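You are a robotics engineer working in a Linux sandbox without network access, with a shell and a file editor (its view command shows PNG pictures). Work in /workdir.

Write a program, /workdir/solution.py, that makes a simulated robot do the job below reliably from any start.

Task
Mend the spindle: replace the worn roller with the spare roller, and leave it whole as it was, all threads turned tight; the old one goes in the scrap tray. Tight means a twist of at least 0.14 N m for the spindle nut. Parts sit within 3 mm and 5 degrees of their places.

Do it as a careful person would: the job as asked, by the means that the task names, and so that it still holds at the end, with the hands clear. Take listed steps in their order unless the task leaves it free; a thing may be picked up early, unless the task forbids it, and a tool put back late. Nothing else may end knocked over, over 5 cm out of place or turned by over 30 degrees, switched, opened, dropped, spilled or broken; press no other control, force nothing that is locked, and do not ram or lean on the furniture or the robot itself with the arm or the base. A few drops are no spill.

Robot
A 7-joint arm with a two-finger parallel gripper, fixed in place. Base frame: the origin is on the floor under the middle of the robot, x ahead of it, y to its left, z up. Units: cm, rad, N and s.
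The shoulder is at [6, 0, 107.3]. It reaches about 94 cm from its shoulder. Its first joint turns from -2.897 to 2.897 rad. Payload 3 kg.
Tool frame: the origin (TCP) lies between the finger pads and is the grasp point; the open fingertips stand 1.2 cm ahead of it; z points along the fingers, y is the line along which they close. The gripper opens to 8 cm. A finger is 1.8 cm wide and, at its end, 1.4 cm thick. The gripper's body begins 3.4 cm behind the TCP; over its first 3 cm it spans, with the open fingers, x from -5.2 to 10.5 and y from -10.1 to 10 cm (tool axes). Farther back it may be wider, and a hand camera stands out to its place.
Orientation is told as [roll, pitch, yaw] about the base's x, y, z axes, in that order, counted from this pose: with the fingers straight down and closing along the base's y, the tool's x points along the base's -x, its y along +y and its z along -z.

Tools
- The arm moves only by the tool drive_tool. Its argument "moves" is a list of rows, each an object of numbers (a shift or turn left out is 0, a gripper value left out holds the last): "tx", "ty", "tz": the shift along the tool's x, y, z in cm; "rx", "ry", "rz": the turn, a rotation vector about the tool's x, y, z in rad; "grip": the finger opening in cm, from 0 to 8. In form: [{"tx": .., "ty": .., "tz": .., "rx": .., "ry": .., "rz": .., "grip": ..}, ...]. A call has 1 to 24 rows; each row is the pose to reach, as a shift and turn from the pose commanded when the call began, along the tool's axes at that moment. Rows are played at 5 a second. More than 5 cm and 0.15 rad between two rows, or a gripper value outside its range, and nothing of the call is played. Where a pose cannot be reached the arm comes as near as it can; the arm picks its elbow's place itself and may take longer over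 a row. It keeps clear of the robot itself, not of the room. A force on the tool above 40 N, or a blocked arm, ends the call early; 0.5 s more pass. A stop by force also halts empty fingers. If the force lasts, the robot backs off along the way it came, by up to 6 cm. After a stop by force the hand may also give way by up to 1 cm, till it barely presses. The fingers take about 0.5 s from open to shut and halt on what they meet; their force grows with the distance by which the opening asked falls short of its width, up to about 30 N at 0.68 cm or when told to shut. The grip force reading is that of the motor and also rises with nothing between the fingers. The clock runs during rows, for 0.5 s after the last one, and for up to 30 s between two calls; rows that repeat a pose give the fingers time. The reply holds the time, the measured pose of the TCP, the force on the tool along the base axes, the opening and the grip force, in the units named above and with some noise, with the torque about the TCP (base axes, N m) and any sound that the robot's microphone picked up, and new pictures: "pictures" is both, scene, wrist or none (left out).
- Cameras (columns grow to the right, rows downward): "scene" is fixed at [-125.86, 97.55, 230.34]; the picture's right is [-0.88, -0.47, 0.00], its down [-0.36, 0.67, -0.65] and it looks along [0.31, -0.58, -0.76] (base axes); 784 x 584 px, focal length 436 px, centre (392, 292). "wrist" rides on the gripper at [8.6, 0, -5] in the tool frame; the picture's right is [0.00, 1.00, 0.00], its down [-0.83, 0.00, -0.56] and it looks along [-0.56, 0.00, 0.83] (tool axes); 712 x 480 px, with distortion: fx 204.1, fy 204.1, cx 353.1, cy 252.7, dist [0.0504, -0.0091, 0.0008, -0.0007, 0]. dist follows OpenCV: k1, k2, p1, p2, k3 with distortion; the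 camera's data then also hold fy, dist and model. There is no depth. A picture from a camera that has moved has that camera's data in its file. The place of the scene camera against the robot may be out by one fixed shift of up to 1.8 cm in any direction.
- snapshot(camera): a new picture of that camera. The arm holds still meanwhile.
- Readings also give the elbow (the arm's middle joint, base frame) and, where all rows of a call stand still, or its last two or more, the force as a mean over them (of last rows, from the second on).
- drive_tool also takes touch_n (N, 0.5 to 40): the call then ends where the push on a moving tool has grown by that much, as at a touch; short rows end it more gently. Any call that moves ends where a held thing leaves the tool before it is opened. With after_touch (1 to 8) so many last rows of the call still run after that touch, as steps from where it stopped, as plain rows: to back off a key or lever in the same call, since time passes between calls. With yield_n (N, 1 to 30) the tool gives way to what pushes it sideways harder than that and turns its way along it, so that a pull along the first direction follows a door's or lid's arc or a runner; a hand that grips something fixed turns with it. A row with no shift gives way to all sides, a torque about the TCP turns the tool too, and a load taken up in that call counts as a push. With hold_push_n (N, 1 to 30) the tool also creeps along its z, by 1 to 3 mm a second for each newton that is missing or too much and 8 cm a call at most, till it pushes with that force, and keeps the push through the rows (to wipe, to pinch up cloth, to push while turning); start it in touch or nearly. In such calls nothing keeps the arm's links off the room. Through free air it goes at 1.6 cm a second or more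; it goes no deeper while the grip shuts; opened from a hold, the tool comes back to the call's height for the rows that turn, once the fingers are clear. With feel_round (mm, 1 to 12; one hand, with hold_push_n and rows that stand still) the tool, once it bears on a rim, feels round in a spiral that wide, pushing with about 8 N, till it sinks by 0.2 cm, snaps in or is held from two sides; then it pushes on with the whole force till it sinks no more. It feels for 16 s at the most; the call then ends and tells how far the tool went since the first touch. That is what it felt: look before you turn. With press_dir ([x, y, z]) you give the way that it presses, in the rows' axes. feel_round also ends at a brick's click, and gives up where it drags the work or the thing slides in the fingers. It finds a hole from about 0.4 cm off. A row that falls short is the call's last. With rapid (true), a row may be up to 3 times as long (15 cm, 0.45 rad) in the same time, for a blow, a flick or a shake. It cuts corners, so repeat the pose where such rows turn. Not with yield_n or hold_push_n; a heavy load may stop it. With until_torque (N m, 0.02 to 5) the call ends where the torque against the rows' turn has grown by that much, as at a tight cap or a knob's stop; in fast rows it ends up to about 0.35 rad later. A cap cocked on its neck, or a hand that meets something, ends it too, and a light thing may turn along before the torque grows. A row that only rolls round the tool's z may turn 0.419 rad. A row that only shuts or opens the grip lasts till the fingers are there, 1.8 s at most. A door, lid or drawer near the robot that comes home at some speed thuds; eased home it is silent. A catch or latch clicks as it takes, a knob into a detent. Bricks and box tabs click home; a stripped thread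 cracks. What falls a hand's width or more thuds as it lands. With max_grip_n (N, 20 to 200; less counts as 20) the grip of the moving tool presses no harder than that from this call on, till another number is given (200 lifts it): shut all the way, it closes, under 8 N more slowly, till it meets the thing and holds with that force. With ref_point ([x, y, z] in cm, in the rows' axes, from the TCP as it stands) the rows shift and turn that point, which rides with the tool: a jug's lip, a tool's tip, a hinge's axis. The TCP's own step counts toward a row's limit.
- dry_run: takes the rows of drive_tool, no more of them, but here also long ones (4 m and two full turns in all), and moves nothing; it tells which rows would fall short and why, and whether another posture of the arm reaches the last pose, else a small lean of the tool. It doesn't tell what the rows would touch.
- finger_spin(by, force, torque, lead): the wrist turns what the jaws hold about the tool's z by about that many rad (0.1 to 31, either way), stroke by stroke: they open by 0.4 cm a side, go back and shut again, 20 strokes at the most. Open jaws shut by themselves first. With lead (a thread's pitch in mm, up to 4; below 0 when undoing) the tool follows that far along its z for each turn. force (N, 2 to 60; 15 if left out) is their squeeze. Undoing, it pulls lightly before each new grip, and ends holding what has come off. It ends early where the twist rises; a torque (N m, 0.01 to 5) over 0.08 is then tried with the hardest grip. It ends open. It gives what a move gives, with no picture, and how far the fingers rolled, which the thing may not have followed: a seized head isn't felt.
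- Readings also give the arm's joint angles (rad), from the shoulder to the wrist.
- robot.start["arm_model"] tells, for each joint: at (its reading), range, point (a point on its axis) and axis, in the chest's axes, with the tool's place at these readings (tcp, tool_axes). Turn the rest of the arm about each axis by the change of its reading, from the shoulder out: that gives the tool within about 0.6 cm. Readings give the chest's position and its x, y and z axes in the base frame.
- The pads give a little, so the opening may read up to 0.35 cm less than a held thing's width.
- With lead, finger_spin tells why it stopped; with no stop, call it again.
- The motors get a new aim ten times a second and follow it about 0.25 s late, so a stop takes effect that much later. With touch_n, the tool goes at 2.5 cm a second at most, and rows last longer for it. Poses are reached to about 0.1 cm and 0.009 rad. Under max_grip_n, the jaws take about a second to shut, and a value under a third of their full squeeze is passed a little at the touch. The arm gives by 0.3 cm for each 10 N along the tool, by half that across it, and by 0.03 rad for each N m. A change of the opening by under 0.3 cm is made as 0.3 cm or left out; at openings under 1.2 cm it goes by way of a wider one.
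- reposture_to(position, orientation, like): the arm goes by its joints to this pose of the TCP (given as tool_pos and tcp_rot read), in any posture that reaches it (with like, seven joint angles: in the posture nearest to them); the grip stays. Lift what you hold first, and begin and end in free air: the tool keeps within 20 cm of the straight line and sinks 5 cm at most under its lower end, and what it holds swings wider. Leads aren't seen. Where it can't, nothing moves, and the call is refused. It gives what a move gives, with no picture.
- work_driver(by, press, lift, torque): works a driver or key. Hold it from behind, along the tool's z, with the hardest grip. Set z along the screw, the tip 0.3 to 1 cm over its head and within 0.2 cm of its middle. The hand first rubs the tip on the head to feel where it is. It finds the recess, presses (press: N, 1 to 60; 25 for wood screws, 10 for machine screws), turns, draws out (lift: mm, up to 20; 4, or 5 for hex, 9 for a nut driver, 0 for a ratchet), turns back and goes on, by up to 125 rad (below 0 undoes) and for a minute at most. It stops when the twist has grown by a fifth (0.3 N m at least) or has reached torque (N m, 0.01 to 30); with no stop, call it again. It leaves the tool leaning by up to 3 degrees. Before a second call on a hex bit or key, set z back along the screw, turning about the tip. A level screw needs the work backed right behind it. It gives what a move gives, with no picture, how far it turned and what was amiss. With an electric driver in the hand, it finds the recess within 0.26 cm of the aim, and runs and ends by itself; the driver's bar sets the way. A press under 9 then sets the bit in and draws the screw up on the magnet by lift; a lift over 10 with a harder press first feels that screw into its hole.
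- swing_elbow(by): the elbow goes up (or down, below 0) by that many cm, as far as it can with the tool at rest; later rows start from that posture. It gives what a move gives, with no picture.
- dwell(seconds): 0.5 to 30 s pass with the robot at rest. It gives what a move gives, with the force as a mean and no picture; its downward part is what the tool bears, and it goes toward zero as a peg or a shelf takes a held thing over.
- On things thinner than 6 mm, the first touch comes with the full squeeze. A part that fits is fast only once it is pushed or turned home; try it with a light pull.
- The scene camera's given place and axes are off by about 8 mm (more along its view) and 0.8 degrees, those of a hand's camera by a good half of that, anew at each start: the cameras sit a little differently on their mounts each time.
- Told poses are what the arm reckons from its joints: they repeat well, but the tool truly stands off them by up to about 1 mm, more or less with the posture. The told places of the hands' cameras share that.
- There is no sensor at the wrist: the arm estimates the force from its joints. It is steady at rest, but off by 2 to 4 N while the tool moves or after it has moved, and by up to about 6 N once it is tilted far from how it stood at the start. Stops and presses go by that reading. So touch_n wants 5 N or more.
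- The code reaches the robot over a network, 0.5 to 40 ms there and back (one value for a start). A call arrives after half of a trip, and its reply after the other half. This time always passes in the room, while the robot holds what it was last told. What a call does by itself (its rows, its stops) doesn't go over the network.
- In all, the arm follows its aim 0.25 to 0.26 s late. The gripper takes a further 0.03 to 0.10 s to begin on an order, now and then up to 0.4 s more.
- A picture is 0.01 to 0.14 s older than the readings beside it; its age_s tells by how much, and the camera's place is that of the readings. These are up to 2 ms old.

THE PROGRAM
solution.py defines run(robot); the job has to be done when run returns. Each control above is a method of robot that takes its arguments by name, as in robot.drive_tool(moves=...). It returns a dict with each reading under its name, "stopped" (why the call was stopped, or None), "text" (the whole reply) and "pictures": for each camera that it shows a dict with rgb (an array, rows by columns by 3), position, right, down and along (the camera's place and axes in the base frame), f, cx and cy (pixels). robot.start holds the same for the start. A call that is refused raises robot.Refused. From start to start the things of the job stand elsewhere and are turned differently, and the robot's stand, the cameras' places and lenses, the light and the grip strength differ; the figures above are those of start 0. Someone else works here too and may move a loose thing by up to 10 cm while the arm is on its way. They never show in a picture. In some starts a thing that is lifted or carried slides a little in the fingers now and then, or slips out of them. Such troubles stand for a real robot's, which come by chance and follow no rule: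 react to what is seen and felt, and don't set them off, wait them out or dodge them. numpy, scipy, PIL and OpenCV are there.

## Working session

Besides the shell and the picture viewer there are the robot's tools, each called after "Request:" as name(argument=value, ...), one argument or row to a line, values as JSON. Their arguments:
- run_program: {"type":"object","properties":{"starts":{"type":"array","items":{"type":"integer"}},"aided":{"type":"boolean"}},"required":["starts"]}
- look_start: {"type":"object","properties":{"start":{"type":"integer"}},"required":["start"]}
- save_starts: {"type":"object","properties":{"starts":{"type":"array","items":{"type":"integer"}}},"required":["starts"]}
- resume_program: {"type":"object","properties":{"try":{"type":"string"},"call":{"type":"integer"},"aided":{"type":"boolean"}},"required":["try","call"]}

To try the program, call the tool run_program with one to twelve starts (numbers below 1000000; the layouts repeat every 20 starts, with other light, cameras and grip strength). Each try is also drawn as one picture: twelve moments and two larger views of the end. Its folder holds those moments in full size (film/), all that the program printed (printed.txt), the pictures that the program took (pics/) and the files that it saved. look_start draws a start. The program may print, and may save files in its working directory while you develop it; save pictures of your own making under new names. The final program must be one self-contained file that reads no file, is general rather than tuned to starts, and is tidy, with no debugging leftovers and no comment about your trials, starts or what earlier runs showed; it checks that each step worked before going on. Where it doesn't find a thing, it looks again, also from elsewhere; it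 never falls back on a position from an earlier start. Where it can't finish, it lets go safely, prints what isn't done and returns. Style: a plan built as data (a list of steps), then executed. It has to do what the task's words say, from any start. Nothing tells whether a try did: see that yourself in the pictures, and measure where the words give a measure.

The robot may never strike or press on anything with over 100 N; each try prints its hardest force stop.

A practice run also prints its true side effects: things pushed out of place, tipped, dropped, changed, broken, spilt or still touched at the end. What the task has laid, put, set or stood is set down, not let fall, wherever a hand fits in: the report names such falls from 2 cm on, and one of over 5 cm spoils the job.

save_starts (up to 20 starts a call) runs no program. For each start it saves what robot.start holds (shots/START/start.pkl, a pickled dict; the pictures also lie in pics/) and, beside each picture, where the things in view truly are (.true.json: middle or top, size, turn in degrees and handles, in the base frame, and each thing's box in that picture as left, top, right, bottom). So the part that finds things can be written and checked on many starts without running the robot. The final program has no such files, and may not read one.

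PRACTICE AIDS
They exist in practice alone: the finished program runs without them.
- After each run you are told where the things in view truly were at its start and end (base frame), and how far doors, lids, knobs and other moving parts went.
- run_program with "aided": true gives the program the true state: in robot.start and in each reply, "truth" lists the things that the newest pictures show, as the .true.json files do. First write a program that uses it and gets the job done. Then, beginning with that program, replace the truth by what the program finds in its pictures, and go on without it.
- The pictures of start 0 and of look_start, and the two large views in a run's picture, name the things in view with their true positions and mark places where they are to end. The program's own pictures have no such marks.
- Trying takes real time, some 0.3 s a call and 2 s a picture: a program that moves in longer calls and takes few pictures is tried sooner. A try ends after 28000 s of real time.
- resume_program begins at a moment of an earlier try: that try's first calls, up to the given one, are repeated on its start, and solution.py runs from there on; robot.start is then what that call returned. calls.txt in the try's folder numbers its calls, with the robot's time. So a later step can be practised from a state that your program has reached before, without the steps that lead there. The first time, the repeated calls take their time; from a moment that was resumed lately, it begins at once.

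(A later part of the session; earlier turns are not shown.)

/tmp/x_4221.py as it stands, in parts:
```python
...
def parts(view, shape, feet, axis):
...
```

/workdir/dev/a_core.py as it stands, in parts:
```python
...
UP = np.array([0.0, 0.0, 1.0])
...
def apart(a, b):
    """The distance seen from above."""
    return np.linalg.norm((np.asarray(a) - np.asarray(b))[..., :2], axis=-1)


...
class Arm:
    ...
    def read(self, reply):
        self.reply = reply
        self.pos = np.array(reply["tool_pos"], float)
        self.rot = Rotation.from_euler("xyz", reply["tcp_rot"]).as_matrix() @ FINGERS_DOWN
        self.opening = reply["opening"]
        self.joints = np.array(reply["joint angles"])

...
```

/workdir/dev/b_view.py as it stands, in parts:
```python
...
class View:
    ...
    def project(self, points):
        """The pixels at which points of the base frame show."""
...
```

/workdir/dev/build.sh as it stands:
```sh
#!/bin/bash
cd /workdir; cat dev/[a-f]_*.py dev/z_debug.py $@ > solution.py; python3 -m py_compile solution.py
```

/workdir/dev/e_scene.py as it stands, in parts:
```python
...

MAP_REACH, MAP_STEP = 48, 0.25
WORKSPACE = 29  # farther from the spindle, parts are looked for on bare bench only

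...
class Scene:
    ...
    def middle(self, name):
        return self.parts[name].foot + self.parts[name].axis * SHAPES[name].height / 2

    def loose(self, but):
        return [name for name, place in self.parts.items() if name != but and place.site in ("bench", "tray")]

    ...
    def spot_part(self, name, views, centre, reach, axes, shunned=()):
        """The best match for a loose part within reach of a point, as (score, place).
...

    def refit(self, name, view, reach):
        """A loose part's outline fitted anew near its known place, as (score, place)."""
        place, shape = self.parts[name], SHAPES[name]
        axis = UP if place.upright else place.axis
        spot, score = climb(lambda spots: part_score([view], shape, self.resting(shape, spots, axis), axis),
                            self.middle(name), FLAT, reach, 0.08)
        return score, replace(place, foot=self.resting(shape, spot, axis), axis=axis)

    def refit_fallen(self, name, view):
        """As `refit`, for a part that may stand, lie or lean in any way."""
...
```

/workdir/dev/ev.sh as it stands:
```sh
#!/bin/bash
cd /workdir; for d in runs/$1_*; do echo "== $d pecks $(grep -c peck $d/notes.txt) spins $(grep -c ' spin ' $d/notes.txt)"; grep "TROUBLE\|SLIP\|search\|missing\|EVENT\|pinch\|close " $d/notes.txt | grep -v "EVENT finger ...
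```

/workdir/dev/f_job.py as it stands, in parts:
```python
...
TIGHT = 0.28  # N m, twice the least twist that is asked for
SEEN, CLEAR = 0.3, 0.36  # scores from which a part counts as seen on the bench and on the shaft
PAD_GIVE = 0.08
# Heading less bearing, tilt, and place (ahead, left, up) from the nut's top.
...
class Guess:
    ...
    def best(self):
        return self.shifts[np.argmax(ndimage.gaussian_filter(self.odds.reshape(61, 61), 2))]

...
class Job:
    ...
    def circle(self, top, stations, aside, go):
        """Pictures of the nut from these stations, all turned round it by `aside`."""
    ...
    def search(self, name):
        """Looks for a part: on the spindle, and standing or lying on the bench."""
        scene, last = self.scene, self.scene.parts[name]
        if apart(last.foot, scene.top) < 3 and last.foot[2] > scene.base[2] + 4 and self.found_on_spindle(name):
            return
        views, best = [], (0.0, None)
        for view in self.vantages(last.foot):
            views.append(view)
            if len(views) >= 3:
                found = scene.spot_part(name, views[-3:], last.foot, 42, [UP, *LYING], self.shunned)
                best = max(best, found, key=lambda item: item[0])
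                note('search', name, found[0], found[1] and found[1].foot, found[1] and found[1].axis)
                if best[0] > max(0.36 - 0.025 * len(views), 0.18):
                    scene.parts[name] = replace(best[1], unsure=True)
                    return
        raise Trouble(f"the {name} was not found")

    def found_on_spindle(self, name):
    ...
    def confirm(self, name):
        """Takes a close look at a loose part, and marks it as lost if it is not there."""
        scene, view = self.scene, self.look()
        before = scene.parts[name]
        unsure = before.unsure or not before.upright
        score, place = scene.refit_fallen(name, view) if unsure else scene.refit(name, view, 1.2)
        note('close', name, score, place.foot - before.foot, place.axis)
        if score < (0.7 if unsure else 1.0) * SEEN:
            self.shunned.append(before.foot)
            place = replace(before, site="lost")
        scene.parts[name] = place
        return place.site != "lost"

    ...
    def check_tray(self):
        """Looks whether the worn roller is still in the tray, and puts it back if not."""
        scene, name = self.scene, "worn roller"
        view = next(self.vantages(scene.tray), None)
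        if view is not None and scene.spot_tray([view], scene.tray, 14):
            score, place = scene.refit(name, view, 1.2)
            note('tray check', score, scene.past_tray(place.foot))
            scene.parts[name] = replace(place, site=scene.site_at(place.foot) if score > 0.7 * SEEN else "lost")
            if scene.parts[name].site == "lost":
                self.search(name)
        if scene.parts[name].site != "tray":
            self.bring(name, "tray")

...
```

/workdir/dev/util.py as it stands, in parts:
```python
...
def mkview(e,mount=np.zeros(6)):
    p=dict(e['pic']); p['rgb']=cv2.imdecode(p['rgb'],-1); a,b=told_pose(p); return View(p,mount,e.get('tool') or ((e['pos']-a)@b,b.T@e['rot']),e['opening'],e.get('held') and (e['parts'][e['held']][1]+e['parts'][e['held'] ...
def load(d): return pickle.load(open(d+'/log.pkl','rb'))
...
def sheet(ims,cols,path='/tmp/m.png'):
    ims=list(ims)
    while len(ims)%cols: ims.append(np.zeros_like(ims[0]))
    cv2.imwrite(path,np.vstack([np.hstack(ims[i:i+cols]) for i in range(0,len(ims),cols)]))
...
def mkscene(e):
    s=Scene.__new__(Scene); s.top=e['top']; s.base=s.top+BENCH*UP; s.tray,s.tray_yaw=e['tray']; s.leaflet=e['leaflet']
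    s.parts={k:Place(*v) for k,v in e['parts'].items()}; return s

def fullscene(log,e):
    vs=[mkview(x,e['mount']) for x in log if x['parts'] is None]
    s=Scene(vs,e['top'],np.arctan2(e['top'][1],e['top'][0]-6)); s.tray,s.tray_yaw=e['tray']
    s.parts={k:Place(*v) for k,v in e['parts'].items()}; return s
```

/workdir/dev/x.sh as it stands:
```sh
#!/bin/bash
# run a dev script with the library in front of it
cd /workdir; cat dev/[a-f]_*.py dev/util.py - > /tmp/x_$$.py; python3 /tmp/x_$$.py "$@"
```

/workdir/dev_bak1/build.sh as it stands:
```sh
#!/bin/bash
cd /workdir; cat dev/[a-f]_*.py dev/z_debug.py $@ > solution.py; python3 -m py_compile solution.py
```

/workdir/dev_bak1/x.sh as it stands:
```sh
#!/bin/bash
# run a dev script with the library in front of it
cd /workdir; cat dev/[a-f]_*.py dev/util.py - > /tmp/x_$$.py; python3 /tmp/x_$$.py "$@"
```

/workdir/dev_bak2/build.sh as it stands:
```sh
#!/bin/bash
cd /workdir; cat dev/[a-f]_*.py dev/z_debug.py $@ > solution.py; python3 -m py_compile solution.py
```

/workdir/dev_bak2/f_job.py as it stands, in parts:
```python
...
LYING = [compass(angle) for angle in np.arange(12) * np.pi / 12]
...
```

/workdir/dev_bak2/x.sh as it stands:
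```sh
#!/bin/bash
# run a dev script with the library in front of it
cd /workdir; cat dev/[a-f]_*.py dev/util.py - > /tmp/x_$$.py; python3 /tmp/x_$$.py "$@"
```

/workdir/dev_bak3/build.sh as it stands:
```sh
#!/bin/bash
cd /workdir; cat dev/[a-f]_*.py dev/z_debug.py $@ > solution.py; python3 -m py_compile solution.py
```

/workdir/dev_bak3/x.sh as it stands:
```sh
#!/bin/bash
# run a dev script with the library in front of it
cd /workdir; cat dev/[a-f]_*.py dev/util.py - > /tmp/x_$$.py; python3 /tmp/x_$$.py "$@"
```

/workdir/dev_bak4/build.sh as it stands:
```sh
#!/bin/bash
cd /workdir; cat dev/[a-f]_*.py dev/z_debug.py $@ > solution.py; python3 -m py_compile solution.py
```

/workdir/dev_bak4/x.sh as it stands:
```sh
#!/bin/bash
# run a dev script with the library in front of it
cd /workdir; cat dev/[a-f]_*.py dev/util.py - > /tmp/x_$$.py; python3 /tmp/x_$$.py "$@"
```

Request:
run_program(
  starts=[600,601,602,603,604,605,606,607,608,609,610,611],
)

```text
start 600: the program ran to its end; ended at 1247 s after 465 calls; force stops 0; side effects: none; picture: runs/026_start600/film.png
truly, at the start (base frame, cm): rubber roller middle [42.6, 35.5, 79.3], turned -45.0 degrees; spare roller middle [51.5, 26.6, 75.7], turned -125.0 degrees; rubber roller middle [42.6, 35.5, 88.5], turned -45.0 degrees; steel collar middle [42.6, 35.5, 90.7], turned -45.0 degrees; spindle nut middle [42.6, 35.5, 93.1], turned -45.0 degrees; worn roller middle [42.6, 35.5, 83.9], turned -45.0 degrees; scrap tray top [32.0, 46.1, 74.4], turned -45.0 degrees; leaflet middle [63.4, 47.7, 87.3], turned -53.0 degrees; scrap tray middle [32.0, 46.1, 75.5], turned -45.0 degrees
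truly, at the end (base frame, cm): rubber roller middle [42.6, 35.5, 79.3], turned -45.0 degrees; spare roller middle [42.6, 35.5, 88.5], turned 44.0 degrees; nylon spacer middle [42.6, 35.5, 86.2], turned -174.0 degrees; rubber roller middle [42.5, 35.5, 83.9], turned -91.0 degrees; steel collar middle [42.6, 35.5, 90.7], turned -47.0 degrees; bronze bush middle [42.5, 35.5, 91.8], turned 8.0 degrees; spindle nut middle [42.6, 35.5, 93.1], turned 81.0 degrees; worn roller middle [31.6, 45.7, 76.1], turned -29.0 degrees; scrap tray top [32.0, 46.1, 74.4], turned -45.0 degrees; scrap tray middle [32.0, 46.1, 75.5], turned -45.0 degrees
truly, parts that move: brown mailer left inner wall turns from 90 (shut) to 0 (open) degrees: 0 at the start, 0 to 0 on the way, 0 at the end; brown mailer left wall top turns from 90 (shut) to 0 (open) degrees: 0 at the start, 0 to 0 on the way, 0 at the end; brown mailer left outer wall turns from 90 (shut) to 0 (open) degrees: -0 at the start, -0 to -0 on the way, -0 at the end; brown mailer left back ear turns from 90 (shut) to 0 (open) degrees: 0 at the start, 0 to 0 on the way, 0 at the end; brown mailer left front ear turns from 90 (shut) to 0 (open) degrees: -0 at the start, -0 to -0 on the way, -0 at the end
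The spindle is mended.

start 601: the program ran to its end; ended at 909 s after 347 calls; force stops 0; side effects: none; picture: runs/026_start601/film.png
truly, at the start (base frame, cm): rubber roller middle [14.3, 56.7, 79.3], turned -45.0 degrees; spare roller middle [33.4, 38.1, 75.7], turned 23.0 degrees; rubber roller middle [14.3, 56.7, 88.5], turned -45.0 degrees; steel collar middle [14.3, 56.7, 90.7], turned -45.0 degrees; bronze bush middle [14.3, 56.7, 91.8], turned -45.0 degrees; spindle nut middle [14.3, 56.7, 93.1], turned -45.0 degrees; worn roller middle [14.3, 56.7, 83.9], turned -45.0 degrees; scrap tray top [3.7, 67.3, 74.4], turned -45.0 degrees
truly, at the end (base frame, cm): rubber roller middle [14.3, 56.7, 79.3], turned -45.0 degrees; spare roller middle [14.3, 56.7, 83.9], turned 49.0 degrees; rubber roller middle [14.3, 56.7, 88.5], turned -46.0 degrees; steel collar middle [14.3, 56.7, 90.7], turned -49.0 degrees; bronze bush middle [14.3, 56.7, 91.8], turned -45.0 degrees; spindle nut middle [14.3, 56.7, 93.1], turned -68.0 degrees; worn roller middle [3.4, 67.0, 76.1], turned -35.0 degrees; scrap tray top [3.7, 67.3, 74.4], turned -45.0 degrees; scrap tray middle [3.7, 67.3, 75.5], turned -45.0 degrees
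truly, parts that move: brown mailer left inner wall turns from 90 (shut) to 0 (open) degrees: 0 at the start, 0 to 0 on the way, 0 at the end; brown mailer left wall top turns from 90 (shut) to 0 (open) degrees: 0 at the start, 0 to 0 on the way, 0 at the end; brown mailer left outer wall turns from 90 (shut) to 0 (open) degrees: -0 at the start, -0 to -0 on the way, -0 at the end; brown mailer left back ear turns from 90 (shut) to 0 (open) degrees: 0 at the start, 0 to 0 on the way, 0 at the end
The spindle is mended.

start 602: the program ran to its end; ended at 930 s after 335 calls; force stops 0; side effects: none; picture: runs/026_start602/film.png
truly, at the start (base frame, cm): rubber roller middle [0.0, 70.2, 79.3], turned 0.0 degrees; spare roller middle [10.5, 75.7, 75.7], turned 52.0 degrees; rubber roller middle [0.0, 70.2, 88.5], turned 0.0 degrees; steel collar middle [0.0, 70.2, 90.7], turned 0.0 degrees; bronze bush middle [0.0, 70.2, 91.8], turned 0.0 degrees; spindle nut middle [0.0, 70.2, 93.1], turned 0.0 degrees; worn roller middle [0.0, 70.2, 83.9], turned 0.0 degrees; scrap tray top [-0.9, 59.4, 74.4], turned -162.0 degrees; scrap tray middle [-0.9, 59.4, 75.5], turned -162.0 degrees
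truly, at the end (base frame, cm): rubber roller middle [0.0, 70.2, 79.3], turned 0.0 degrees; spare roller middle [0.1, 70.2, 83.9], turned -82.0 degrees; rubber roller middle [0.0, 70.2, 88.5], turned 0.0 degrees; steel collar middle [0.0, 70.2, 90.7], turned 0.0 degrees; bronze bush middle [0.0, 70.2, 91.8], turned 0.0 degrees; spindle nut middle [0.0, 70.2, 93.1], turned -18.0 degrees; worn roller middle [-1.3, 59.3, 76.1], turned 2.0 degrees; scrap tray top [-0.9, 59.4, 74.4], turned -162.0 degrees; scrap tray middle [-0.9, 59.4, 75.5], turned -162.0 degrees
truly, parts that move: brown mailer left inner wall turns from 90 (shut) to 0 (open) degrees: 0 at the start, 0 to 0 on the way, 0 at the end; brown mailer left wall top turns from 90 (shut) to 0 (open) degrees: 0 at the start, 0 to 0 on the way, 0 at the end; brown mailer left outer wall turns from 90 (shut) to 0 (open) degrees: -0 at the start, -0 to -0 on the way, -0 at the end; brown mailer left front ear turns from 90 (shut) to 0 (open) degrees: -0 at the start, -0 to -0 on the way, -0 at the end
The spindle is mended.

start 603: the program ran to its end; ended at 900 s after 353 calls; force stops 0; side effects: none; picture: runs/026_start603/film.png
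truly, at the start (base frame, cm): rubber roller middle [63.8, 35.5, 79.3], turned -45.0 degrees; spare roller middle [54.4, 42.9, 75.7], turned -141.0 degrees; rubber roller middle [63.8, 35.5, 88.5], turned -45.0 degrees; steel collar middle [63.8, 35.5, 90.7], turned -45.0 degrees; bronze bush middle [63.8, 35.5, 91.8], turned -45.0 degrees; spindle nut middle [63.8, 35.5, 93.1], turned -45.0 degrees; worn roller middle [63.8, 35.5, 83.9], turned -45.0 degrees; scrap tray top [78.1, 26.9, 74.4], turned -145.0 degrees
truly, at the end (base frame, cm): rubber roller middle [63.8, 35.5, 79.3], turned -45.0 degrees; spare roller middle [63.8, 35.5, 83.9], turned -150.0 degrees; rubber roller middle [63.8, 35.5, 88.5], turned -44.0 degrees; steel collar middle [63.7, 35.5, 90.7], turned -45.0 degrees; bronze bush middle [63.8, 35.5, 91.8], turned -52.0 degrees; spindle nut middle [63.8, 35.5, 93.1], turned -45.0 degrees; worn roller middle [77.8, 26.9, 76.1], turned -22.0 degrees; scrap tray top [78.1, 26.9, 74.4], turned -145.0 degrees; scrap tray middle [78.1, 26.9, 75.5], turned -145.0 degrees; leaflet middle [93.9, 47.3, 87.3], turned -44.0 degrees; diary middle [89.1, 12.0, 74.8], turned -47.0 degrees; planner middle [97.4, 20.4, 74.8], turned -41.0 degrees; jotter middle [80.8, 3.7, 74.8], turned -42.0 degrees
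truly, parts that move: brown mailer left inner wall turns from 90 (shut) to 0 (open) degrees: 0 at the start, 0 to 0 on the way, 0 at the end; brown mailer left wall top turns from 90 (shut) to 0 (open) degrees: 0 at the start, 0 to 0 on the way, 0 at the end; brown mailer left outer wall turns from 90 (shut) to 0 (open) degrees: -0 at the start, -0 to -0 on the way, -0 at the end; brown mailer left front ear turns from 90 (shut) to 0 (open) degrees: -0 at the start, -0 to -0 on the way, -0 at the end; brown mailer left back ear turns from 90 (shut) to 0 (open) degrees: 0 at the start, 0 to 0 on the way, 0 at the end
The spindle is mended.

start 604: the program ran to its end; ended at 889 s after 344 calls; force stops 0; side effects: none; picture: runs/026_start604/film.png
truly, at the start (base frame, cm): rubber roller middle [63.8, 42.6, 79.3], turned -45.0 degrees; spare roller middle [68.0, 49.4, 75.7], turned 29.0 degrees; rubber roller middle [63.8, 42.6, 88.5], turned -45.0 degrees; steel collar middle [63.8, 42.6, 90.7], turned -45.0 degrees; bronze bush middle [63.8, 42.6, 91.8], turned -45.0 degrees; spindle nut middle [63.8, 42.6, 93.1], turned -45.0 degrees; worn roller middle [63.8, 42.6, 83.9], turned -45.0 degrees; scrap tray top [53.2, 53.2, 74.4], turned -45.0 degrees
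truly, at the end (base frame, cm): rubber roller middle [63.8, 42.6, 79.3], turned -44.0 degrees; spare roller middle [63.8, 42.6, 83.9], turned 44.0 degrees; rubber roller middle [63.8, 42.6, 88.5], turned -41.0 degrees; steel collar middle [63.7, 42.6, 90.7], turned -46.0 degrees; bronze bush middle [63.8, 42.6, 91.8], turned -45.0 degrees; spindle nut middle [63.8, 42.6, 93.1], turned -47.0 degrees; worn roller middle [53.1, 53.3, 76.1], turned -22.0 degrees; scrap tray top [53.2, 53.2, 74.4], turned -45.0 degrees; scrap tray middle [53.2, 53.2, 75.5], turned -45.0 degrees
truly, parts that move: brown mailer left inner wall turns from 90 (shut) to 0 (open) degrees: 0 at the start, 0 to 0 on the way, 0 at the end; brown mailer left wall top turns from 90 (shut) to 0 (open) degrees: 0 at the start, 0 to 0 on the way, 0 at the end; brown mailer left outer wall turns from 90 (shut) to 0 (open) degrees: -0 at the start, -0 to -0 on the way, -0 at the end; brown mailer left front ear turns from 90 (shut) to 0 (open) degrees: -0 at the start, -0 to -0 on the way, -0 at the end; brown mailer left back ear turns from 90 (shut) to 0 (open) degrees: 0 at the start, 0 to 0 on the way, 0 at the end
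The spindle is mended.

start 605: the program ran to its end; ended at 937 s after 335 calls; force stops 0; side effects: none; picture: runs/026_start605/film.png
truly, at the start (base frame, cm): rubber roller middle [35.5, 63.8, 79.3], turned -45.0 degrees; spare roller middle [46.4, 53.9, 75.7], turned -108.0 degrees; nylon spacer middle [35.5, 63.8, 86.2], turned -45.0 degrees; rubber roller middle [35.5, 63.8, 88.5], turned -45.0 degrees; steel collar middle [35.5, 63.8, 90.7], turned -45.0 degrees; bronze bush middle [35.5, 63.8, 91.8], turned -45.0 degrees; spindle nut middle [35.5, 63.8, 93.1], turned -45.0 degrees; worn roller middle [35.5, 63.8, 83.9], turned -45.0 degrees; scrap tray top [24.9, 74.4, 74.4], turned -45.0 degrees
truly, at the end (base frame, cm): rubber roller middle [35.5, 63.8, 79.3], turned -45.0 degrees; spare roller middle [35.5, 63.8, 83.9], turned 87.0 degrees; rubber roller middle [35.5, 63.8, 88.5], turned -44.0 degrees; steel collar middle [35.5, 63.8, 90.7], turned -44.0 degrees; bronze bush middle [35.5, 63.8, 91.8], turned -46.0 degrees; spindle nut middle [35.5, 63.8, 93.1], turned 82.0 degrees; worn roller middle [24.8, 74.3, 76.1], turned -35.0 degrees; scrap tray top [24.9, 74.4, 74.4], turned -45.0 degrees; scrap tray middle [24.9, 74.4, 75.5], turned -45.0 degrees
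truly, parts that move: brown mailer left inner wall turns from 90 (shut) to 0 (open) degrees: 0 at the start, 0 to 0 on the way, 0 at the end; brown mailer left outer wall turns from 90 (shut) to 0 (open) degrees: -0 at the start, -0 to -0 on the way, -0 at the end; brown mailer left front ear turns from 90 (shut) to 0 (open) degrees: -0 at the start, -0 to -0 on the way, -0 at the end; brown mailer left back ear turns from 90 (shut) to 0 (open) degrees: 0 at the start, 0 to 0 on the way, 0 at the end; brown mailer left wall top turns from 90 (shut) to 0 (open) degrees: 0 at the start, 0 to 0 on the way, 0 at the end
The spindle is mended.

start 606: the program ran to its end; ended at 893 s after 345 calls; force stops 0; side effects: none; picture: runs/026_start606/film.png
truly, at the start (base frame, cm): rubber roller middle [20.0, 70.2, 79.3], turned 0.0 degrees; nylon spacer middle [20.0, 70.2, 81.6], turned 0.0 degrees; spare roller middle [8.9, 71.4, 75.7], turned -105.0 degrees; nylon spacer middle [20.0, 70.2, 86.2], turned 0.0 degrees; rubber roller middle [20.0, 70.2, 88.5], turned 0.0 degrees; steel collar middle [20.0, 70.2, 90.7], turned 0.0 degrees; bronze bush middle [20.0, 70.2, 91.8], turned 0.0 degrees; spindle nut middle [20.0, 70.2, 93.1], turned 0.0 degrees; worn roller middle [20.0, 70.2, 83.9], turned 0.0 degrees; scrap tray top [36.7, 72.5, 74.4], turned 154.0 degrees
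truly, at the end (base frame, cm): rubber roller middle [20.0, 70.2, 79.3], turned 0.0 degrees; spare roller middle [20.0, 70.2, 83.9], turned -114.0 degrees; rubber roller middle [20.0, 70.2, 88.5], turned 0.0 degrees; steel collar middle [20.0, 70.2, 90.7], turned 0.0 degrees; bronze bush middle [20.0, 70.2, 91.8], turned -4.0 degrees; spindle nut middle [20.0, 70.2, 93.1], turned -6.0 degrees; worn roller middle [36.1, 72.1, 76.1], turned 23.0 degrees; scrap tray top [36.7, 72.6, 74.4], turned 154.0 degrees; scrap tray middle [36.7, 72.6, 75.5], turned 154.0 degrees; leaflet middle [33.9, 102.6, 87.3], turned 9.0 degrees; diary middle [54.5, 71.5, 74.8], turned -2.0 degrees; jotter middle [54.5, 59.7, 74.8], turned 3.0 degrees; planner middle [54.5, 83.3, 74.8], turned 4.0 degrees
truly, parts that move: brown mailer left inner wall turns from 90 (shut) to 0 (open) degrees: 0 at the start, 0 to 0 on the way, 0 at the end; brown mailer left wall top turns from 90 (shut) to 0 (open) degrees: 0 at the start, 0 to 0 on the way, 0 at the end; brown mailer left front ear turns from 90 (shut) to 0 (open) degrees: -0 at the start, -0 to -0 on the way, -0 at the end; brown mailer left outer wall turns from 90 (shut) to 0 (open) degrees: -0 at the start, -0 to -0 on the way, -0 at the end; brown mailer left back ear turns from 90 (shut) to 0 (open) degrees: 0 at the start, 0 to 0 on the way, 0 at the end
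The spindle is mended.

start 607: the program ran to its end; ended at 993 s after 365 calls; force stops 0; side effects: none; picture: runs/026_start607/film.png
truly, at the start (base frame, cm): rubber roller middle [53.2, -60.2, 79.3], turned -135.0 degrees; spare roller middle [45.8, -55.4, 75.7], turned -160.0 degrees; rubber roller middle [53.2, -60.2, 88.5], turned -135.0 degrees; steel collar middle [53.2, -60.2, 90.7], turned -135.0 degrees; bronze bush middle [53.2, -60.2, 91.8], turned -135.0 degrees; spindle nut middle [53.2, -60.2, 93.1], turned -135.0 degrees; worn roller middle [53.2, -60.2, 83.9], turned -135.0 degrees; scrap tray top [63.8, -49.6, 74.4], turned -135.0 degrees
truly, at the end (base frame, cm): rubber roller middle [53.2, -60.3, 79.3], turned -135.0 degrees; spare roller middle [53.2, -60.2, 83.9], turned -164.0 degrees; rubber roller middle [53.2, -60.2, 88.5], turned -130.0 degrees; steel collar middle [53.2, -60.2, 90.7], turned -145.0 degrees; bronze bush middle [53.2, -60.2, 91.8], turned -135.0 degrees; spindle nut middle [53.2, -60.2, 93.1], turned -156.0 degrees; worn roller middle [63.7, -49.5, 76.1], turned -112.0 degrees; scrap tray top [63.8, -49.7, 74.4], turned -135.0 degrees; scrap tray middle [63.8, -49.7, 75.5], turned -135.0 degrees
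truly, parts that move: brown mailer left inner wall turns from 90 (shut) to 0 (open) degrees: 0 at the start, 0 to 0 on the way, 0 at the end; brown mailer left wall top turns from 90 (shut) to 0 (open) degrees: 0 at the start, 0 to 0 on the way, 0 at the end; brown mailer left outer wall turns from 90 (shut) to 0 (open) degrees: -0 at the start, -0 to -0 on the way, -0 at the end; brown mailer left front ear turns from 90 (shut) to 0 (open) degrees: -0 at the start, -0 to -0 on the way, -0 at the end; brown mailer left back ear turns from 90 (shut) to 0 (open) degrees: 0 at the start, 0 to 0 on the way, 0 at the end
The spindle is mended.

start 608: the program ran to its end; ended at 1061 s after 427 calls; force stops 0; side effects: none; picture: runs/026_start608/film.png
truly, at the start (base frame, cm): rubber roller middle [49.6, -56.7, 79.3], turned -135.0 degrees; nylon spacer middle [49.6, -56.7, 81.6], turned -135.0 degrees; spare roller middle [25.6, -57.7, 75.7], turned -150.0 degrees; nylon spacer middle [49.6, -56.7, 86.2], turned -135.0 degrees; rubber roller middle [49.6, -56.7, 88.5], turned -135.0 degrees; steel collar middle [49.6, -56.7, 90.7], turned -135.0 degrees; bronze bush middle [49.6, -56.7, 91.8], turned -135.0 degrees; spindle nut middle [49.6, -56.7, 93.1], turned -135.0 degrees; worn roller middle [49.6, -56.7, 83.9], turned -135.0 degrees; scrap tray top [60.2, -46.1, 74.4], turned -135.0 degrees
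truly, at the end (base frame, cm): rubber roller middle [49.6, -56.7, 79.3], turned -135.0 degrees; spare roller middle [49.7, -56.7, 83.9], turned -159.0 degrees; rubber roller middle [49.7, -56.7, 88.5], turned -128.0 degrees; steel collar middle [49.6, -56.7, 90.7], turned -135.0 degrees; bronze bush middle [49.6, -56.7, 91.8], turned -135.0 degrees; spindle nut middle [49.6, -56.7, 93.1], turned 125.0 degrees; worn roller middle [60.3, -46.0, 76.1], turned -109.0 degrees; scrap tray top [60.3, -46.1, 74.4], turned -135.0 degrees; scrap tray middle [60.3, -46.1, 75.5], turned -135.0 degrees
truly, parts that move: brown mailer left inner wall turns from 90 (shut) to 0 (open) degrees: 0 at the start, 0 to 0 on the way, 0 at the end; brown mailer left wall top turns from 90 (shut) to 0 (open) degrees: 0 at the start, 0 to 0 on the way, 0 at the end; brown mailer left outer wall turns from 90 (shut) to 0 (open) degrees: -0 at the start, -0 to -0 on the way, -0 at the end; brown mailer left front ear turns from 90 (shut) to 0 (open) degrees: -0 at the start, -0 to -0 on the way, -0 at the end; brown mailer left back ear turns from 90 (shut) to 0 (open) degrees: 0 at the start, 0 to 0 on the way, 0 at the end
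The spindle is mended.

start 609: the program ran to its end; ended at 937 s after 328 calls; force stops 0; side effects: none; picture: runs/026_start609/film.png
truly, at the start (base frame, cm): rubber roller middle [20.0, 70.2, 79.3], turned 0.0 degrees; spare roller middle [10.7, 70.9, 75.7], turned -131.0 degrees; rubber roller middle [20.0, 70.2, 88.5], turned 0.0 degrees; steel collar middle [20.0, 70.2, 90.7], turned 0.0 degrees; spindle nut middle [20.0, 70.2, 93.1], turned 0.0 degrees; worn roller middle [20.0, 70.2, 83.9], turned 0.0 degrees; scrap tray top [21.8, 59.9, 74.4], turned -88.0 degrees
truly, at the end (base frame, cm): rubber roller middle [20.0, 70.2, 79.3], turned 0.0 degrees; spare roller middle [20.0, 70.2, 83.9], turned -133.0 degrees; rubber roller middle [20.0, 70.2, 88.5], turned 1.0 degrees; steel collar middle [20.0, 70.2, 90.7], turned 1.0 degrees; bronze bush middle [20.0, 70.2, 91.8], turned -2.0 degrees; spindle nut middle [20.0, 70.2, 93.1], turned -6.0 degrees; worn roller middle [21.4, 59.7, 76.1], turned 9.0 degrees; scrap tray top [21.8, 59.9, 74.4], turned -88.0 degrees; scrap tray middle [21.8, 59.9, 75.5], turned -88.0 degrees
truly, parts that move: brown mailer left inner wall turns from 90 (shut) to 0 (open) degrees: 0 at the start, 0 to 0 on the way, 0 at the end; brown mailer left wall top turns from 90 (shut) to 0 (open) degrees: 0 at the start, 0 to 0 on the way, 0 at the end; brown mailer left outer wall turns from 90 (shut) to 0 (open) degrees: -0 at the start, -0 to -0 on the way, -0 at the end; brown mailer left front ear turns from 90 (shut) to 0 (open) degrees: -0 at the start, -0 to -0 on the way, -0 at the end
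The spindle is mended.

start 610: the program ran to its end; ended at 1003 s after 369 calls; force stops 0; side effects: none; picture: runs/026_start610/film.png
truly, at the start (base frame, cm): rubber roller middle [35.5, 56.7, 79.3], turned -45.0 degrees; spare roller middle [50.1, 44.9, 75.7], turned 6.0 degrees; rubber roller middle [35.5, 56.7, 88.5], turned -45.0 degrees; steel collar middle [35.5, 56.7, 90.7], turned -45.0 degrees; bronze bush middle [35.5, 56.7, 91.8], turned -45.0 degrees; spindle nut middle [35.5, 56.7, 93.1], turned -45.0 degrees; worn roller middle [35.5, 56.7, 83.9], turned -45.0 degrees; scrap tray top [24.9, 67.3, 74.4], turned -45.0 degrees
truly, at the end (base frame, cm): rubber roller middle [35.5, 56.7, 79.3], turned -45.0 degrees; spare roller middle [35.5, 56.7, 83.9], turned 17.0 degrees; rubber roller middle [35.5, 56.7, 88.5], turned -45.0 degrees; steel collar middle [35.5, 56.7, 90.7], turned -87.0 degrees; bronze bush middle [35.5, 56.7, 91.8], turned -45.0 degrees; spindle nut middle [35.5, 56.7, 93.1], turned -34.0 degrees; worn roller middle [24.4, 67.1, 76.1], turned -32.0 degrees; scrap tray top [24.9, 67.4, 74.4], turned -45.0 degrees; scrap tray middle [24.9, 67.4, 75.5], turned -45.0 degrees
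truly, parts that move: brown mailer left inner wall turns from 90 (shut) to 0 (open) degrees: 0 at the start, 0 to 0 on the way, 0 at the end; brown mailer left outer wall turns from 90 (shut) to 0 (open) degrees: -0 at the start, -0 to -0 on the way, -0 at the end; brown mailer left wall top turns from 90 (shut) to 0 (open) degrees: 0 at the start, 0 to 0 on the way, 0 at the end; brown mailer left back ear turns from 90 (shut) to 0 (open) degrees: 0 at the start, 0 to 0 on the way, 0 at the end; brown mailer left front ear turns from 90 (shut) to 0 (open) degrees: -0 at the start, -0 to -0 on the way, -0 at the end; brown mailer left lid wing turns from 90 (shut) to 0 (open) degrees: 0 at the start, 0 to 0 on the way, 0 at the end
The spindle is mended.

start 611: the program ran to its end; ended at 927 s after 338 calls; force stops 0; side effects: none; picture: runs/026_start611/film.png
truly, at the start (base frame, cm): rubber roller middle [28.4, 56.7, 79.3], turned -45.0 degrees; spare roller middle [26.7, 70.8, 75.7], turned 58.0 degrees; rubber roller middle [28.4, 56.7, 88.5], turned -45.0 degrees; steel collar middle [28.4, 56.7, 90.7], turned -45.0 degrees; bronze bush middle [28.4, 56.7, 91.8], turned -45.0 degrees; spindle nut middle [28.4, 56.7, 93.1], turned -45.0 degrees; worn roller middle [28.4, 56.7, 83.9], turned -45.0 degrees; scrap tray top [17.8, 67.3, 74.4], turned -45.0 degrees; jotter middle [45.4, 24.9, 74.8], turned -42.0 degrees; diary middle [53.7, 33.2, 74.8], turned -47.0 degrees
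truly, at the end (base frame, cm): rubber roller middle [28.4, 56.7, 79.3], turned -45.0 degrees; spare roller middle [28.4, 56.7, 83.9], turned 42.0 degrees; rubber roller middle [28.4, 56.7, 88.5], turned -46.0 degrees; steel collar middle [28.4, 56.7, 90.7], turned -45.0 degrees; bronze bush middle [28.4, 56.7, 91.8], turned -46.0 degrees; spindle nut middle [28.4, 56.7, 93.1], turned 11.0 degrees; worn roller middle [17.4, 67.1, 76.1], turned -33.0 degrees; scrap tray top [17.8, 67.3, 74.4], turned -45.0 degrees; scrap tray middle [17.8, 67.3, 75.5], turned -45.0 degrees
truly, parts that move: brown mailer left inner wall turns from 90 (shut) to 0 (open) degrees: 0 at the start, 0 to 0 on the way, 0 at the end; brown mailer left wall top turns from 90 (shut) to 0 (open) degrees: 0 at the start, 0 to 0 on the way, 0 at the end; brown mailer left outer wall turns from 90 (shut) to 0 (open) degrees: -0 at the start, -0 to -0 on the way, -0 at the end; brown mailer left lid wing turns from 90 (shut) to 0 (open) degrees: 0 at the start, 0 to 0 on the way, 0 at the end
The spindle is mended.
```

```bash
cd /workdir; dev/ev.sh 026; grep "spare\|upper" runs/026_start600/notes.txt | grep -v peck | cut -c1-150
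```

```text
== runs/026_start600 pecks 7 spins 6
c128 p25 t456 SLIP spacer [29.49 36.50 96.96]
c138 p28 t465 search spacer 0.444 [28.67 36.78 74.99] [0.87 0.50 0.00]
c143 p30 t487 close spacer 0.499 [-0.03 -0.01 -0.00] [0.90 0.44 0.03]
c199 p39 t594 SLIP spare roller [50.00 27.91 98.58]
c208 p42 t603 search spare roller 0.462 [29.22 26.74 75.59] [1.00 0.00 0.00]
c208 p42 t603 TROUBLE spare roller there is no room for the hand at the spare roller
c214 p45 t628 search spare roller 0.486 [24.08 28.06 75.59] [1.00 0.00 0.00]
c216 p46 t645 missing upper roller 0.234 [30.70 26.93 73.99]
c219 p47 t654 close spare roller 0.592 [-0.00 -0.16 -0.00] [1.00 0.06 0.02]
c227 p48 t675 missing upper roller 0.343 [31.01 27.04 73.99]
c237 p50 t698 missing upper roller 0.371 [31.07 26.94 73.99]
c292 p57 t798 close upper roller 0.299 [-0.12 -0.25 0.00] [0.00 0.00 1.00]
c301 p60 t814 search upper roller 0.408 [29.17 26.60 75.59] [1.00 0.00 0.00]
c307 p62 t842 close upper roller 0.702 [-0.08 -0.01 -0.00] [1.00 0.08 0.02]
c381 p72 t972 SLIP bush [38.09 25.07 96.50]
c391 p75 t983 search bush 0.662 [37.15 20.32 73.99] [0.00 0.00 1.00]
== runs/026_start601 pecks 7 spins 6
== runs/026_start602 pecks 9 spins 6
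== runs/026_start603 pecks 7 spins 6
c281 p45 t647 pinch collar 2.480
== runs/026_start604 pecks 7 spins 6
== runs/026_start605 pecks 7 spins 6
== runs/026_start606 pecks 7 spins 6
== runs/026_start607 pecks 7 spins 6
c94 p19 t345 SLIP collar [49.74 -54.17 96.68]
c102 p22 t352 search collar 0.671 [50.06 -53.50 73.96] [0.00 0.00 1.00]
c216 p41 t603 close upper roller -0.061 [1.20 -0.49 0.00] [0.00 0.00 1.00]
c223 p44 t610 search upper roller 0.729 [46.04 -48.44 73.96] [0.00 0.00 1.00]
== runs/026_start608 pecks 7 spins 6
c69 p13 t288 SLIP nut [43.19 -59.45 96.74]
c79 p16 t299 search nut 0.507 [43.11 -59.67 74.01] [0.00 0.00 1.00]
c119 p23 t381 SLIP upper roller [49.63 -56.67 93.14]
c240 p43 t605 SLIP upper roller [45.11 -41.73 85.03]
c248 p46 t613 search upper roller 0.570 [44.70 -41.47 74.01] [0.00 0.00 1.00]
c258 p48 t638 SLIP upper roller [44.66 -41.49 81.85]
c266 p51 t645 search upper roller 0.561 [44.73 -41.55 74.01] [0.00 0.00 1.00]
c278 p53 t675 SLIP upper roller [44.78 -41.55 82.06]
c286 p56 t683 search upper roller 0.549 [44.87 -41.75 74.01] [0.00 0.00 1.00]
c363 p66 t810 pinch bush 1.710
== runs/026_start609 pecks 7 spins 6
== runs/026_start610 pecks 7 spins 6
c129 p25 t420 SLIP spacer [33.77 41.58 97.03]
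c130 p25 t421 EVENT drive_tool None [33.75 41.59 97.01] ['heard: thud']
c137 p28 t426 search spacer 0.477 [39.05 38.46 75.03] [-0.71 0.71 0.00]
c142 p30 t448 close spacer 0.465 [-0.85 0.55 -0.00] [0.78 -0.63 0.04]
c255 p48 t659 close collar 0.121 [0.80 -0.64 0.00] [0.00 0.00 1.00]
c262 p51 t668 search collar 0.721 [29.95 51.70 74.03] [0.00 0.00 1.00]
== runs/026_start611 pecks 7 spins 6
c67 p14 t280 SLIP nut [37.49 49.21 84.73]
c77 p17 t290 search nut 0.753 [37.55 49.24 74.02] [0.00 0.00 1.00]
c27 p12 t40 spare 0.582 [51.52 26.64 73.99] tray [32.01 45.82 73.99]
c113 p22 t416 choose upper roller 7.891 [29.05 29.50 77.49] -1.187 0.000 []
c115 p23 t421 choose upper roller 7.891 [29.05 29.50 77.49] -1.187 0.000 []
c117 p23 t436 set down upper roller [-0.03 -0.02 0.00] [-0.60 -2.00 0.40]
c120 p24 t439 close upper roller 0.751 [0.06 0.03 0.00] [0.00 0.00 1.00]
c183 p37 t561 choose spare roller 3.200 [51.56 26.43 77.23] -5.046 0.785 [(0.7853981633974483, 3.2, np.True_)]
c187 p38 t572 choose spare roller 3.200 [51.56 26.43 77.23] -5.046 0.785 [(0.7853981633974483, 3.2, np.True_)]
c190 p39 t580 close spare roller 0.748 [-0.08 0.06 0.00] [0.00 0.00 1.00]
c190 p39 t580 choose spare roller -2 [51.48 26.49 77.23] -5.048 0.785 [(0.7853981633974483, 3.2, np.True_)]
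c199 p39 t594 SLIP spare roller [50.00 27.91 98.58]
c208 p42 t603 search spare roller 0.462 [29.22 26.74 75.59] [1.00 0.00 0.00]
c208 p42 t603 TROUBLE spare roller there is no room for the hand at the spare roller
c214 p45 t628 search spare roller 0.486 [24.08 28.06 75.59] [1.00 0.00 0.00]
c214 p45 t628 choose spare roller 12.955 [25.81 28.06 75.74] -0.956 0.200 [(np.float64(0.87), 3.2, False)]
c216 p46 t645 missing upper roller 0.234 [30.70 26.93 73.99]
c216 p46 t645 choose spare roller 12.955 [25.81 28.06 75.74] -0.956 0.200 [(np.float64(0.87), 3.2, False)]
c219 p47 t654 close spare roller 0.592 [-0.00 -0.16 -0.00] [1.00 0.06 0.02]
c219 p47 t654 choose spare roller 12.243 [25.81 28.02 75.78] -0.891 0.200 [(np.float64(0.87), 3.2, False)]
c224 p47 t663 choose spare roller 8.958 [51.60 32.33 76.36] -5.096 0.870 []
c227 p48 t675 missing upper roller 0.343 [31.01 27.04 73.99]
c227 p48 t675 choose spare roller 8.958 [51.60 32.33 76.36] -5.096 0.870 []
c229 p48 t690 set down spare roller [0.11 0.01 0.03] [-0.70 0.50 -0.10]
c232 p49 t692 close spare roller 0.702 [0.28 -0.92 0.00] [0.00 0.00 1.00]
c232 p49 t692 choose spare roller -2 [52.00 31.38 77.23] -5.078 0.785 [(0.7853981633974483, 3.2, np.True_)]
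c237 p50 t698 missing upper roller 0.371 [31.07 26.94 73.99]
c237 p50 t698 choose spare roller -2 [52.00 31.38 77.23] -5.078 0.785 [(0.7853981633974483, 3.2, np.True_)]
c240 p51 t706 close spare roller 0.718 [0.02 -0.03 0.00] [0.00 0.00 1.00]
c240 p51 t706 choose spare roller -2 [52.02 31.35 77.23] -5.077 0.785 [(0.7853981633974483, 3.2, np.True_)]
c256 p51 t739 seated spare roller 0.009 [0.20 0.10 1.20]
c262 p52 t746 on spindle spare roller [0.46 -0.06 0.01]
c287 p55 t788 choose upper roller 3.552 [31.07 26.94 77.54] -1.050 0.000 [(0.0, 3.2, np.True_)]
c289 p56 t790 choose upper roller 3.552 [31.07 26.94 77.54] -1.050 0.000 [(0.0, 3.2, np.True_)]
c292 p57 t798 close upper roller 0.299 [-0.12 -0.25 0.00] [0.00 0.00 1.00]
c301 p60 t814 search upper roller 0.408 [29.17 26.60 75.59] [1.00 0.00 0.00]
c301 p60 t814 choose upper roller 7.114 [30.94 26.60 75.73] -0.818 0.450 [(np.float64(0.87), 3.2, False)]
c304 p61 t833 choose upper roller 7.003 [30.90 26.60 75.74] -0.818 0.200 [(np.float64(0.87), 3.2, False)]
c307 p62 t842 close upper roller 0.702 [-0.08 -0.01 -0.00] [1.00 0.08 0.02]
c307 p62 t842 choose upper roller 6.647 [30.85 26.73 75.76] -0.741 0.450 [(np.float64(0.87), 3.2, False)]
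c312 p62 t852 choose upper roller 4.592 [28.96 29.51 76.10] -0.989 0.870 []
c314 p63 t855 choose upper roller 4.592 [28.96 29.51 76.10] -0.989 0.870 []
c316 p63 t868 set down upper roller [-0.05 0.02 -0.04] [-2.70 1.10 3.30]
c319 p64 t870 close upper roller 0.808 [-0.40 0.04 0.00] [0.00 0.00 1.00]
c319 p64 t870 choose upper roller 1.480 [28.60 29.56 77.54] -0.997 0.000 [(0.0, 3.2, np.True_)]
c322 p65 t875 choose upper roller 1.480 [28.60 29.56 77.54] -0.997 0.000 [(0.0, 3.2, np.True_)]
c325 p66 t883 close upper roller 0.747 [0.01 -0.01 0.00] [0.00 0.00 1.00]
c325 p66 t883 choose upper roller 1.481 [28.61 29.55 77.54] -0.997 0.000 [(0.0, 3.2, np.True_)]
c340 p66 t908 seated upper roller -0.080 [0.60 -0.40 3.10]
c346 p67 t914 on spindle upper roller [0.49 -0.06 -0.03]
```

```bash
cd /workdir; dev/x.sh <<'EOF'
L=load('runs/026_start600')['log']; ims=[]
for i in (38,40,42,45):
    e=L[i]; v=mkview(e,e['mount']); im=v.rgb[:,:,::-1].astype(np.uint8).copy()
    for P,c in (([29.05,29.5,76],(0,255,0)),([50,27.9,74],(0,0,255))):
        cv2.circle(im,tuple(np.round(v.project(np.array(P,float))).astype(int).tolist()),4,c,1)
    cv2.putText(im,f'p{i}',(5,20),0,0.7,(0,255,255),2); ims.append(im)
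sheet(ims,2)
EOF
```

```text
(no output)
```

View /tmp/m.png

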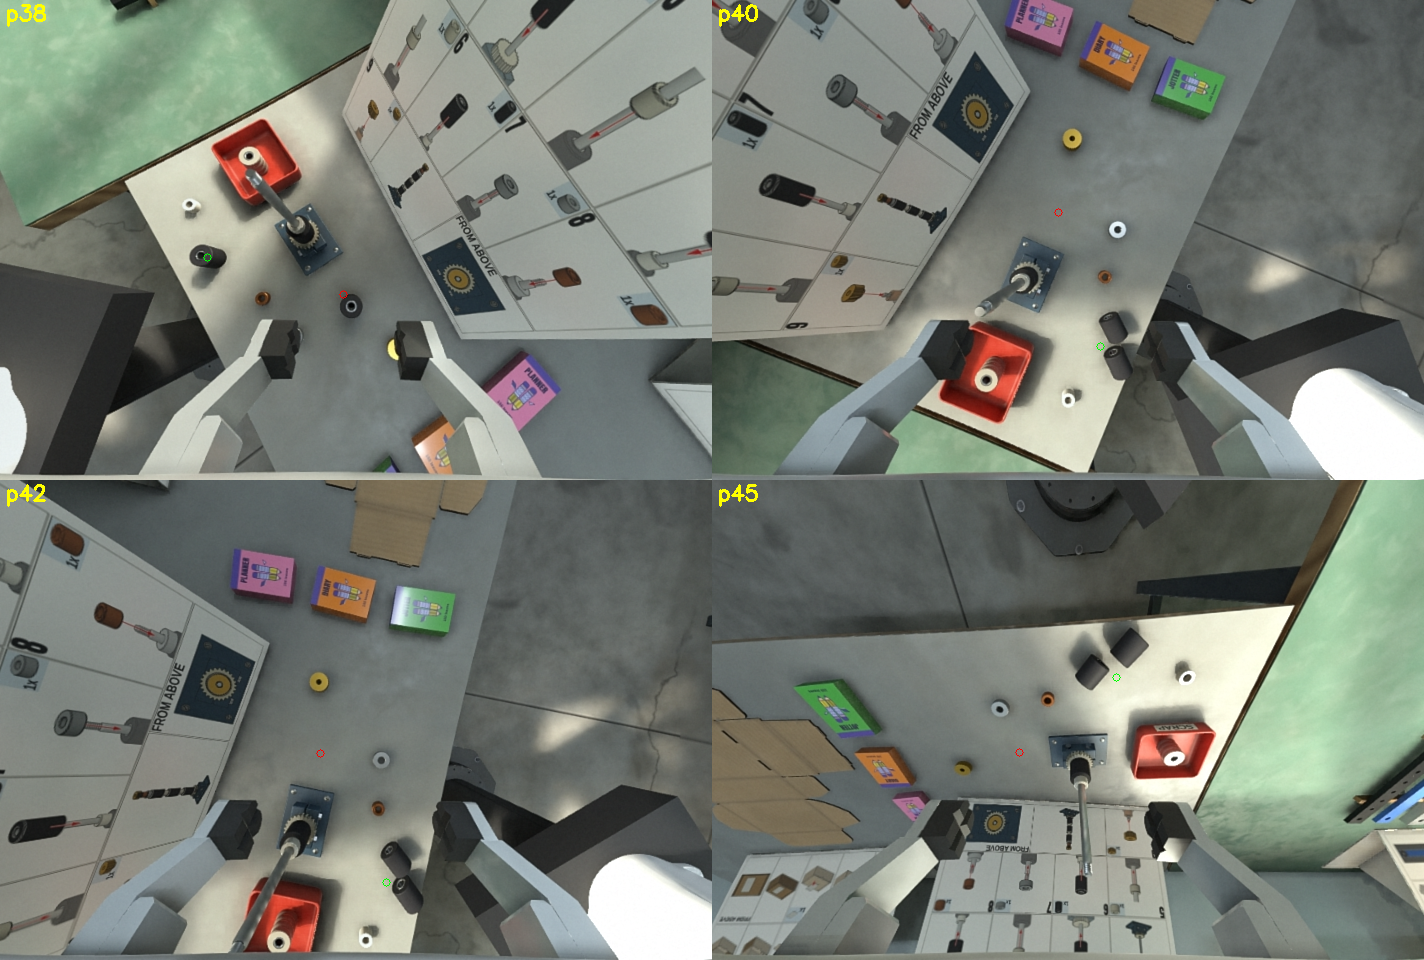

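```bash
cd /workdir; python3 - <<'EOF'
def edit(p,pairs):
    s=open(p).read()
    for a,b in pairs:
        assert s.count(a)==1,(p,a,s.count(a)); s=s.replace(a,b)
    open(p,'w').write(s)
edit('dev/f_job.py',[
('''                    scene.parts[name] = replace(best[1], unsure=True)
                    return
''','''                    scene.parts[name] = replace(best[1], unsure=True)
                    scene.spot_neighbours(name, views[-3:])
                    return
'''),
('''        score, place = scene.refit_fallen(name, view) if unsure else scene.refit(name, view, 1.2)
''','''        score, place = scene.refit(name, view, 1.2)
        if unsure or SEEN < score < 1.5 * SEEN:
            score, place = scene.refit_fallen(name, view)
'''),
])
edit('dev/e_scene.py',[
('''    def refit(self, name, view, reach):
''','''    def spot_neighbours(self, name, views):
        """Finds anew the parts next to one that has come to rest, since it may have knocked them aside."""
        for other in self.loose(name):
            if self.parts[other].site == "bench" and apart(self.middle(other), self.middle(name)) < 8:
                score, place = self.spot_part(other, views, self.middle(other), 15, [UP, *LYING])
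                note('neighbour', other, score, place and place.foot - self.parts[other].foot, place and place.axis)
                if score > SEEN:
                    self.parts[other] = replace(place, unsure=True)

    def refit(self, name, view, reach):
'''),
])
s=open('dev/f_job.py').read()
a='SEEN, CLEAR = 0.3, 0.36  # scores from which a part counts as seen on the bench and on the shaft\n'
assert a in s; open('dev/f_job.py','w').write(s.replace(a,''))
edit('dev/e_scene.py',[('''MAP_REACH, MAP_STEP = 48, 0.25
''',a+'''MAP_REACH, MAP_STEP = 48, 0.25
''')])
EOF
dev/x.sh <<'EOF'
note=print
L=load('runs/026_start600')['log']; e=L[42]; s=fullscene(L,e); vs=[mkview(x,e['mount']) for x in L[40:43]]
t=time.time(); sc,pl=s.spot_part('spare roller',vs,np.array([50,27.9,96.]),42,[UP,*LYING]); print(sc,pl,time.time()-t)
s.parts['spare roller']=pl; t=time.time(); s.spot_neighbours('spare roller',vs); print(s.middle('upper roller'),time.time()-t)
e=L[57]; s=mkscene(e); s.yaw=-0.785; print(s.refit_fallen('upper roller',mkview(e,e['mount'])))
EOF
```

```text
0.4609883047848491 Place(site='bench', foot=array([29.219, 26.762, 75.595]), axis=array([1., 0., 0.]), heading=None, unsure=False) 11.347321271896362
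neighbour bush 0.5473060462366619 [-0.056 -0.012  0.   ] [0. 0. 1.]
neighbour upper roller 0.4443937140585718 [-4.881 -1.55   1.6  ] [1. 0. 0.]
[25.911 27.96  75.595] 27.292146682739258
(np.float64(0.6110798221433764), Place(site='bench', foot=array([29.173, 26.607, 75.612]), axis=array([ 0.997,  0.079, -0.005]), heading=None, unsure=False))
```

```bash
cd /workdir; dev/build.sh; rm -rf dev_bak4; cp -r dev dev_bak4
```

```text
(no output)
```

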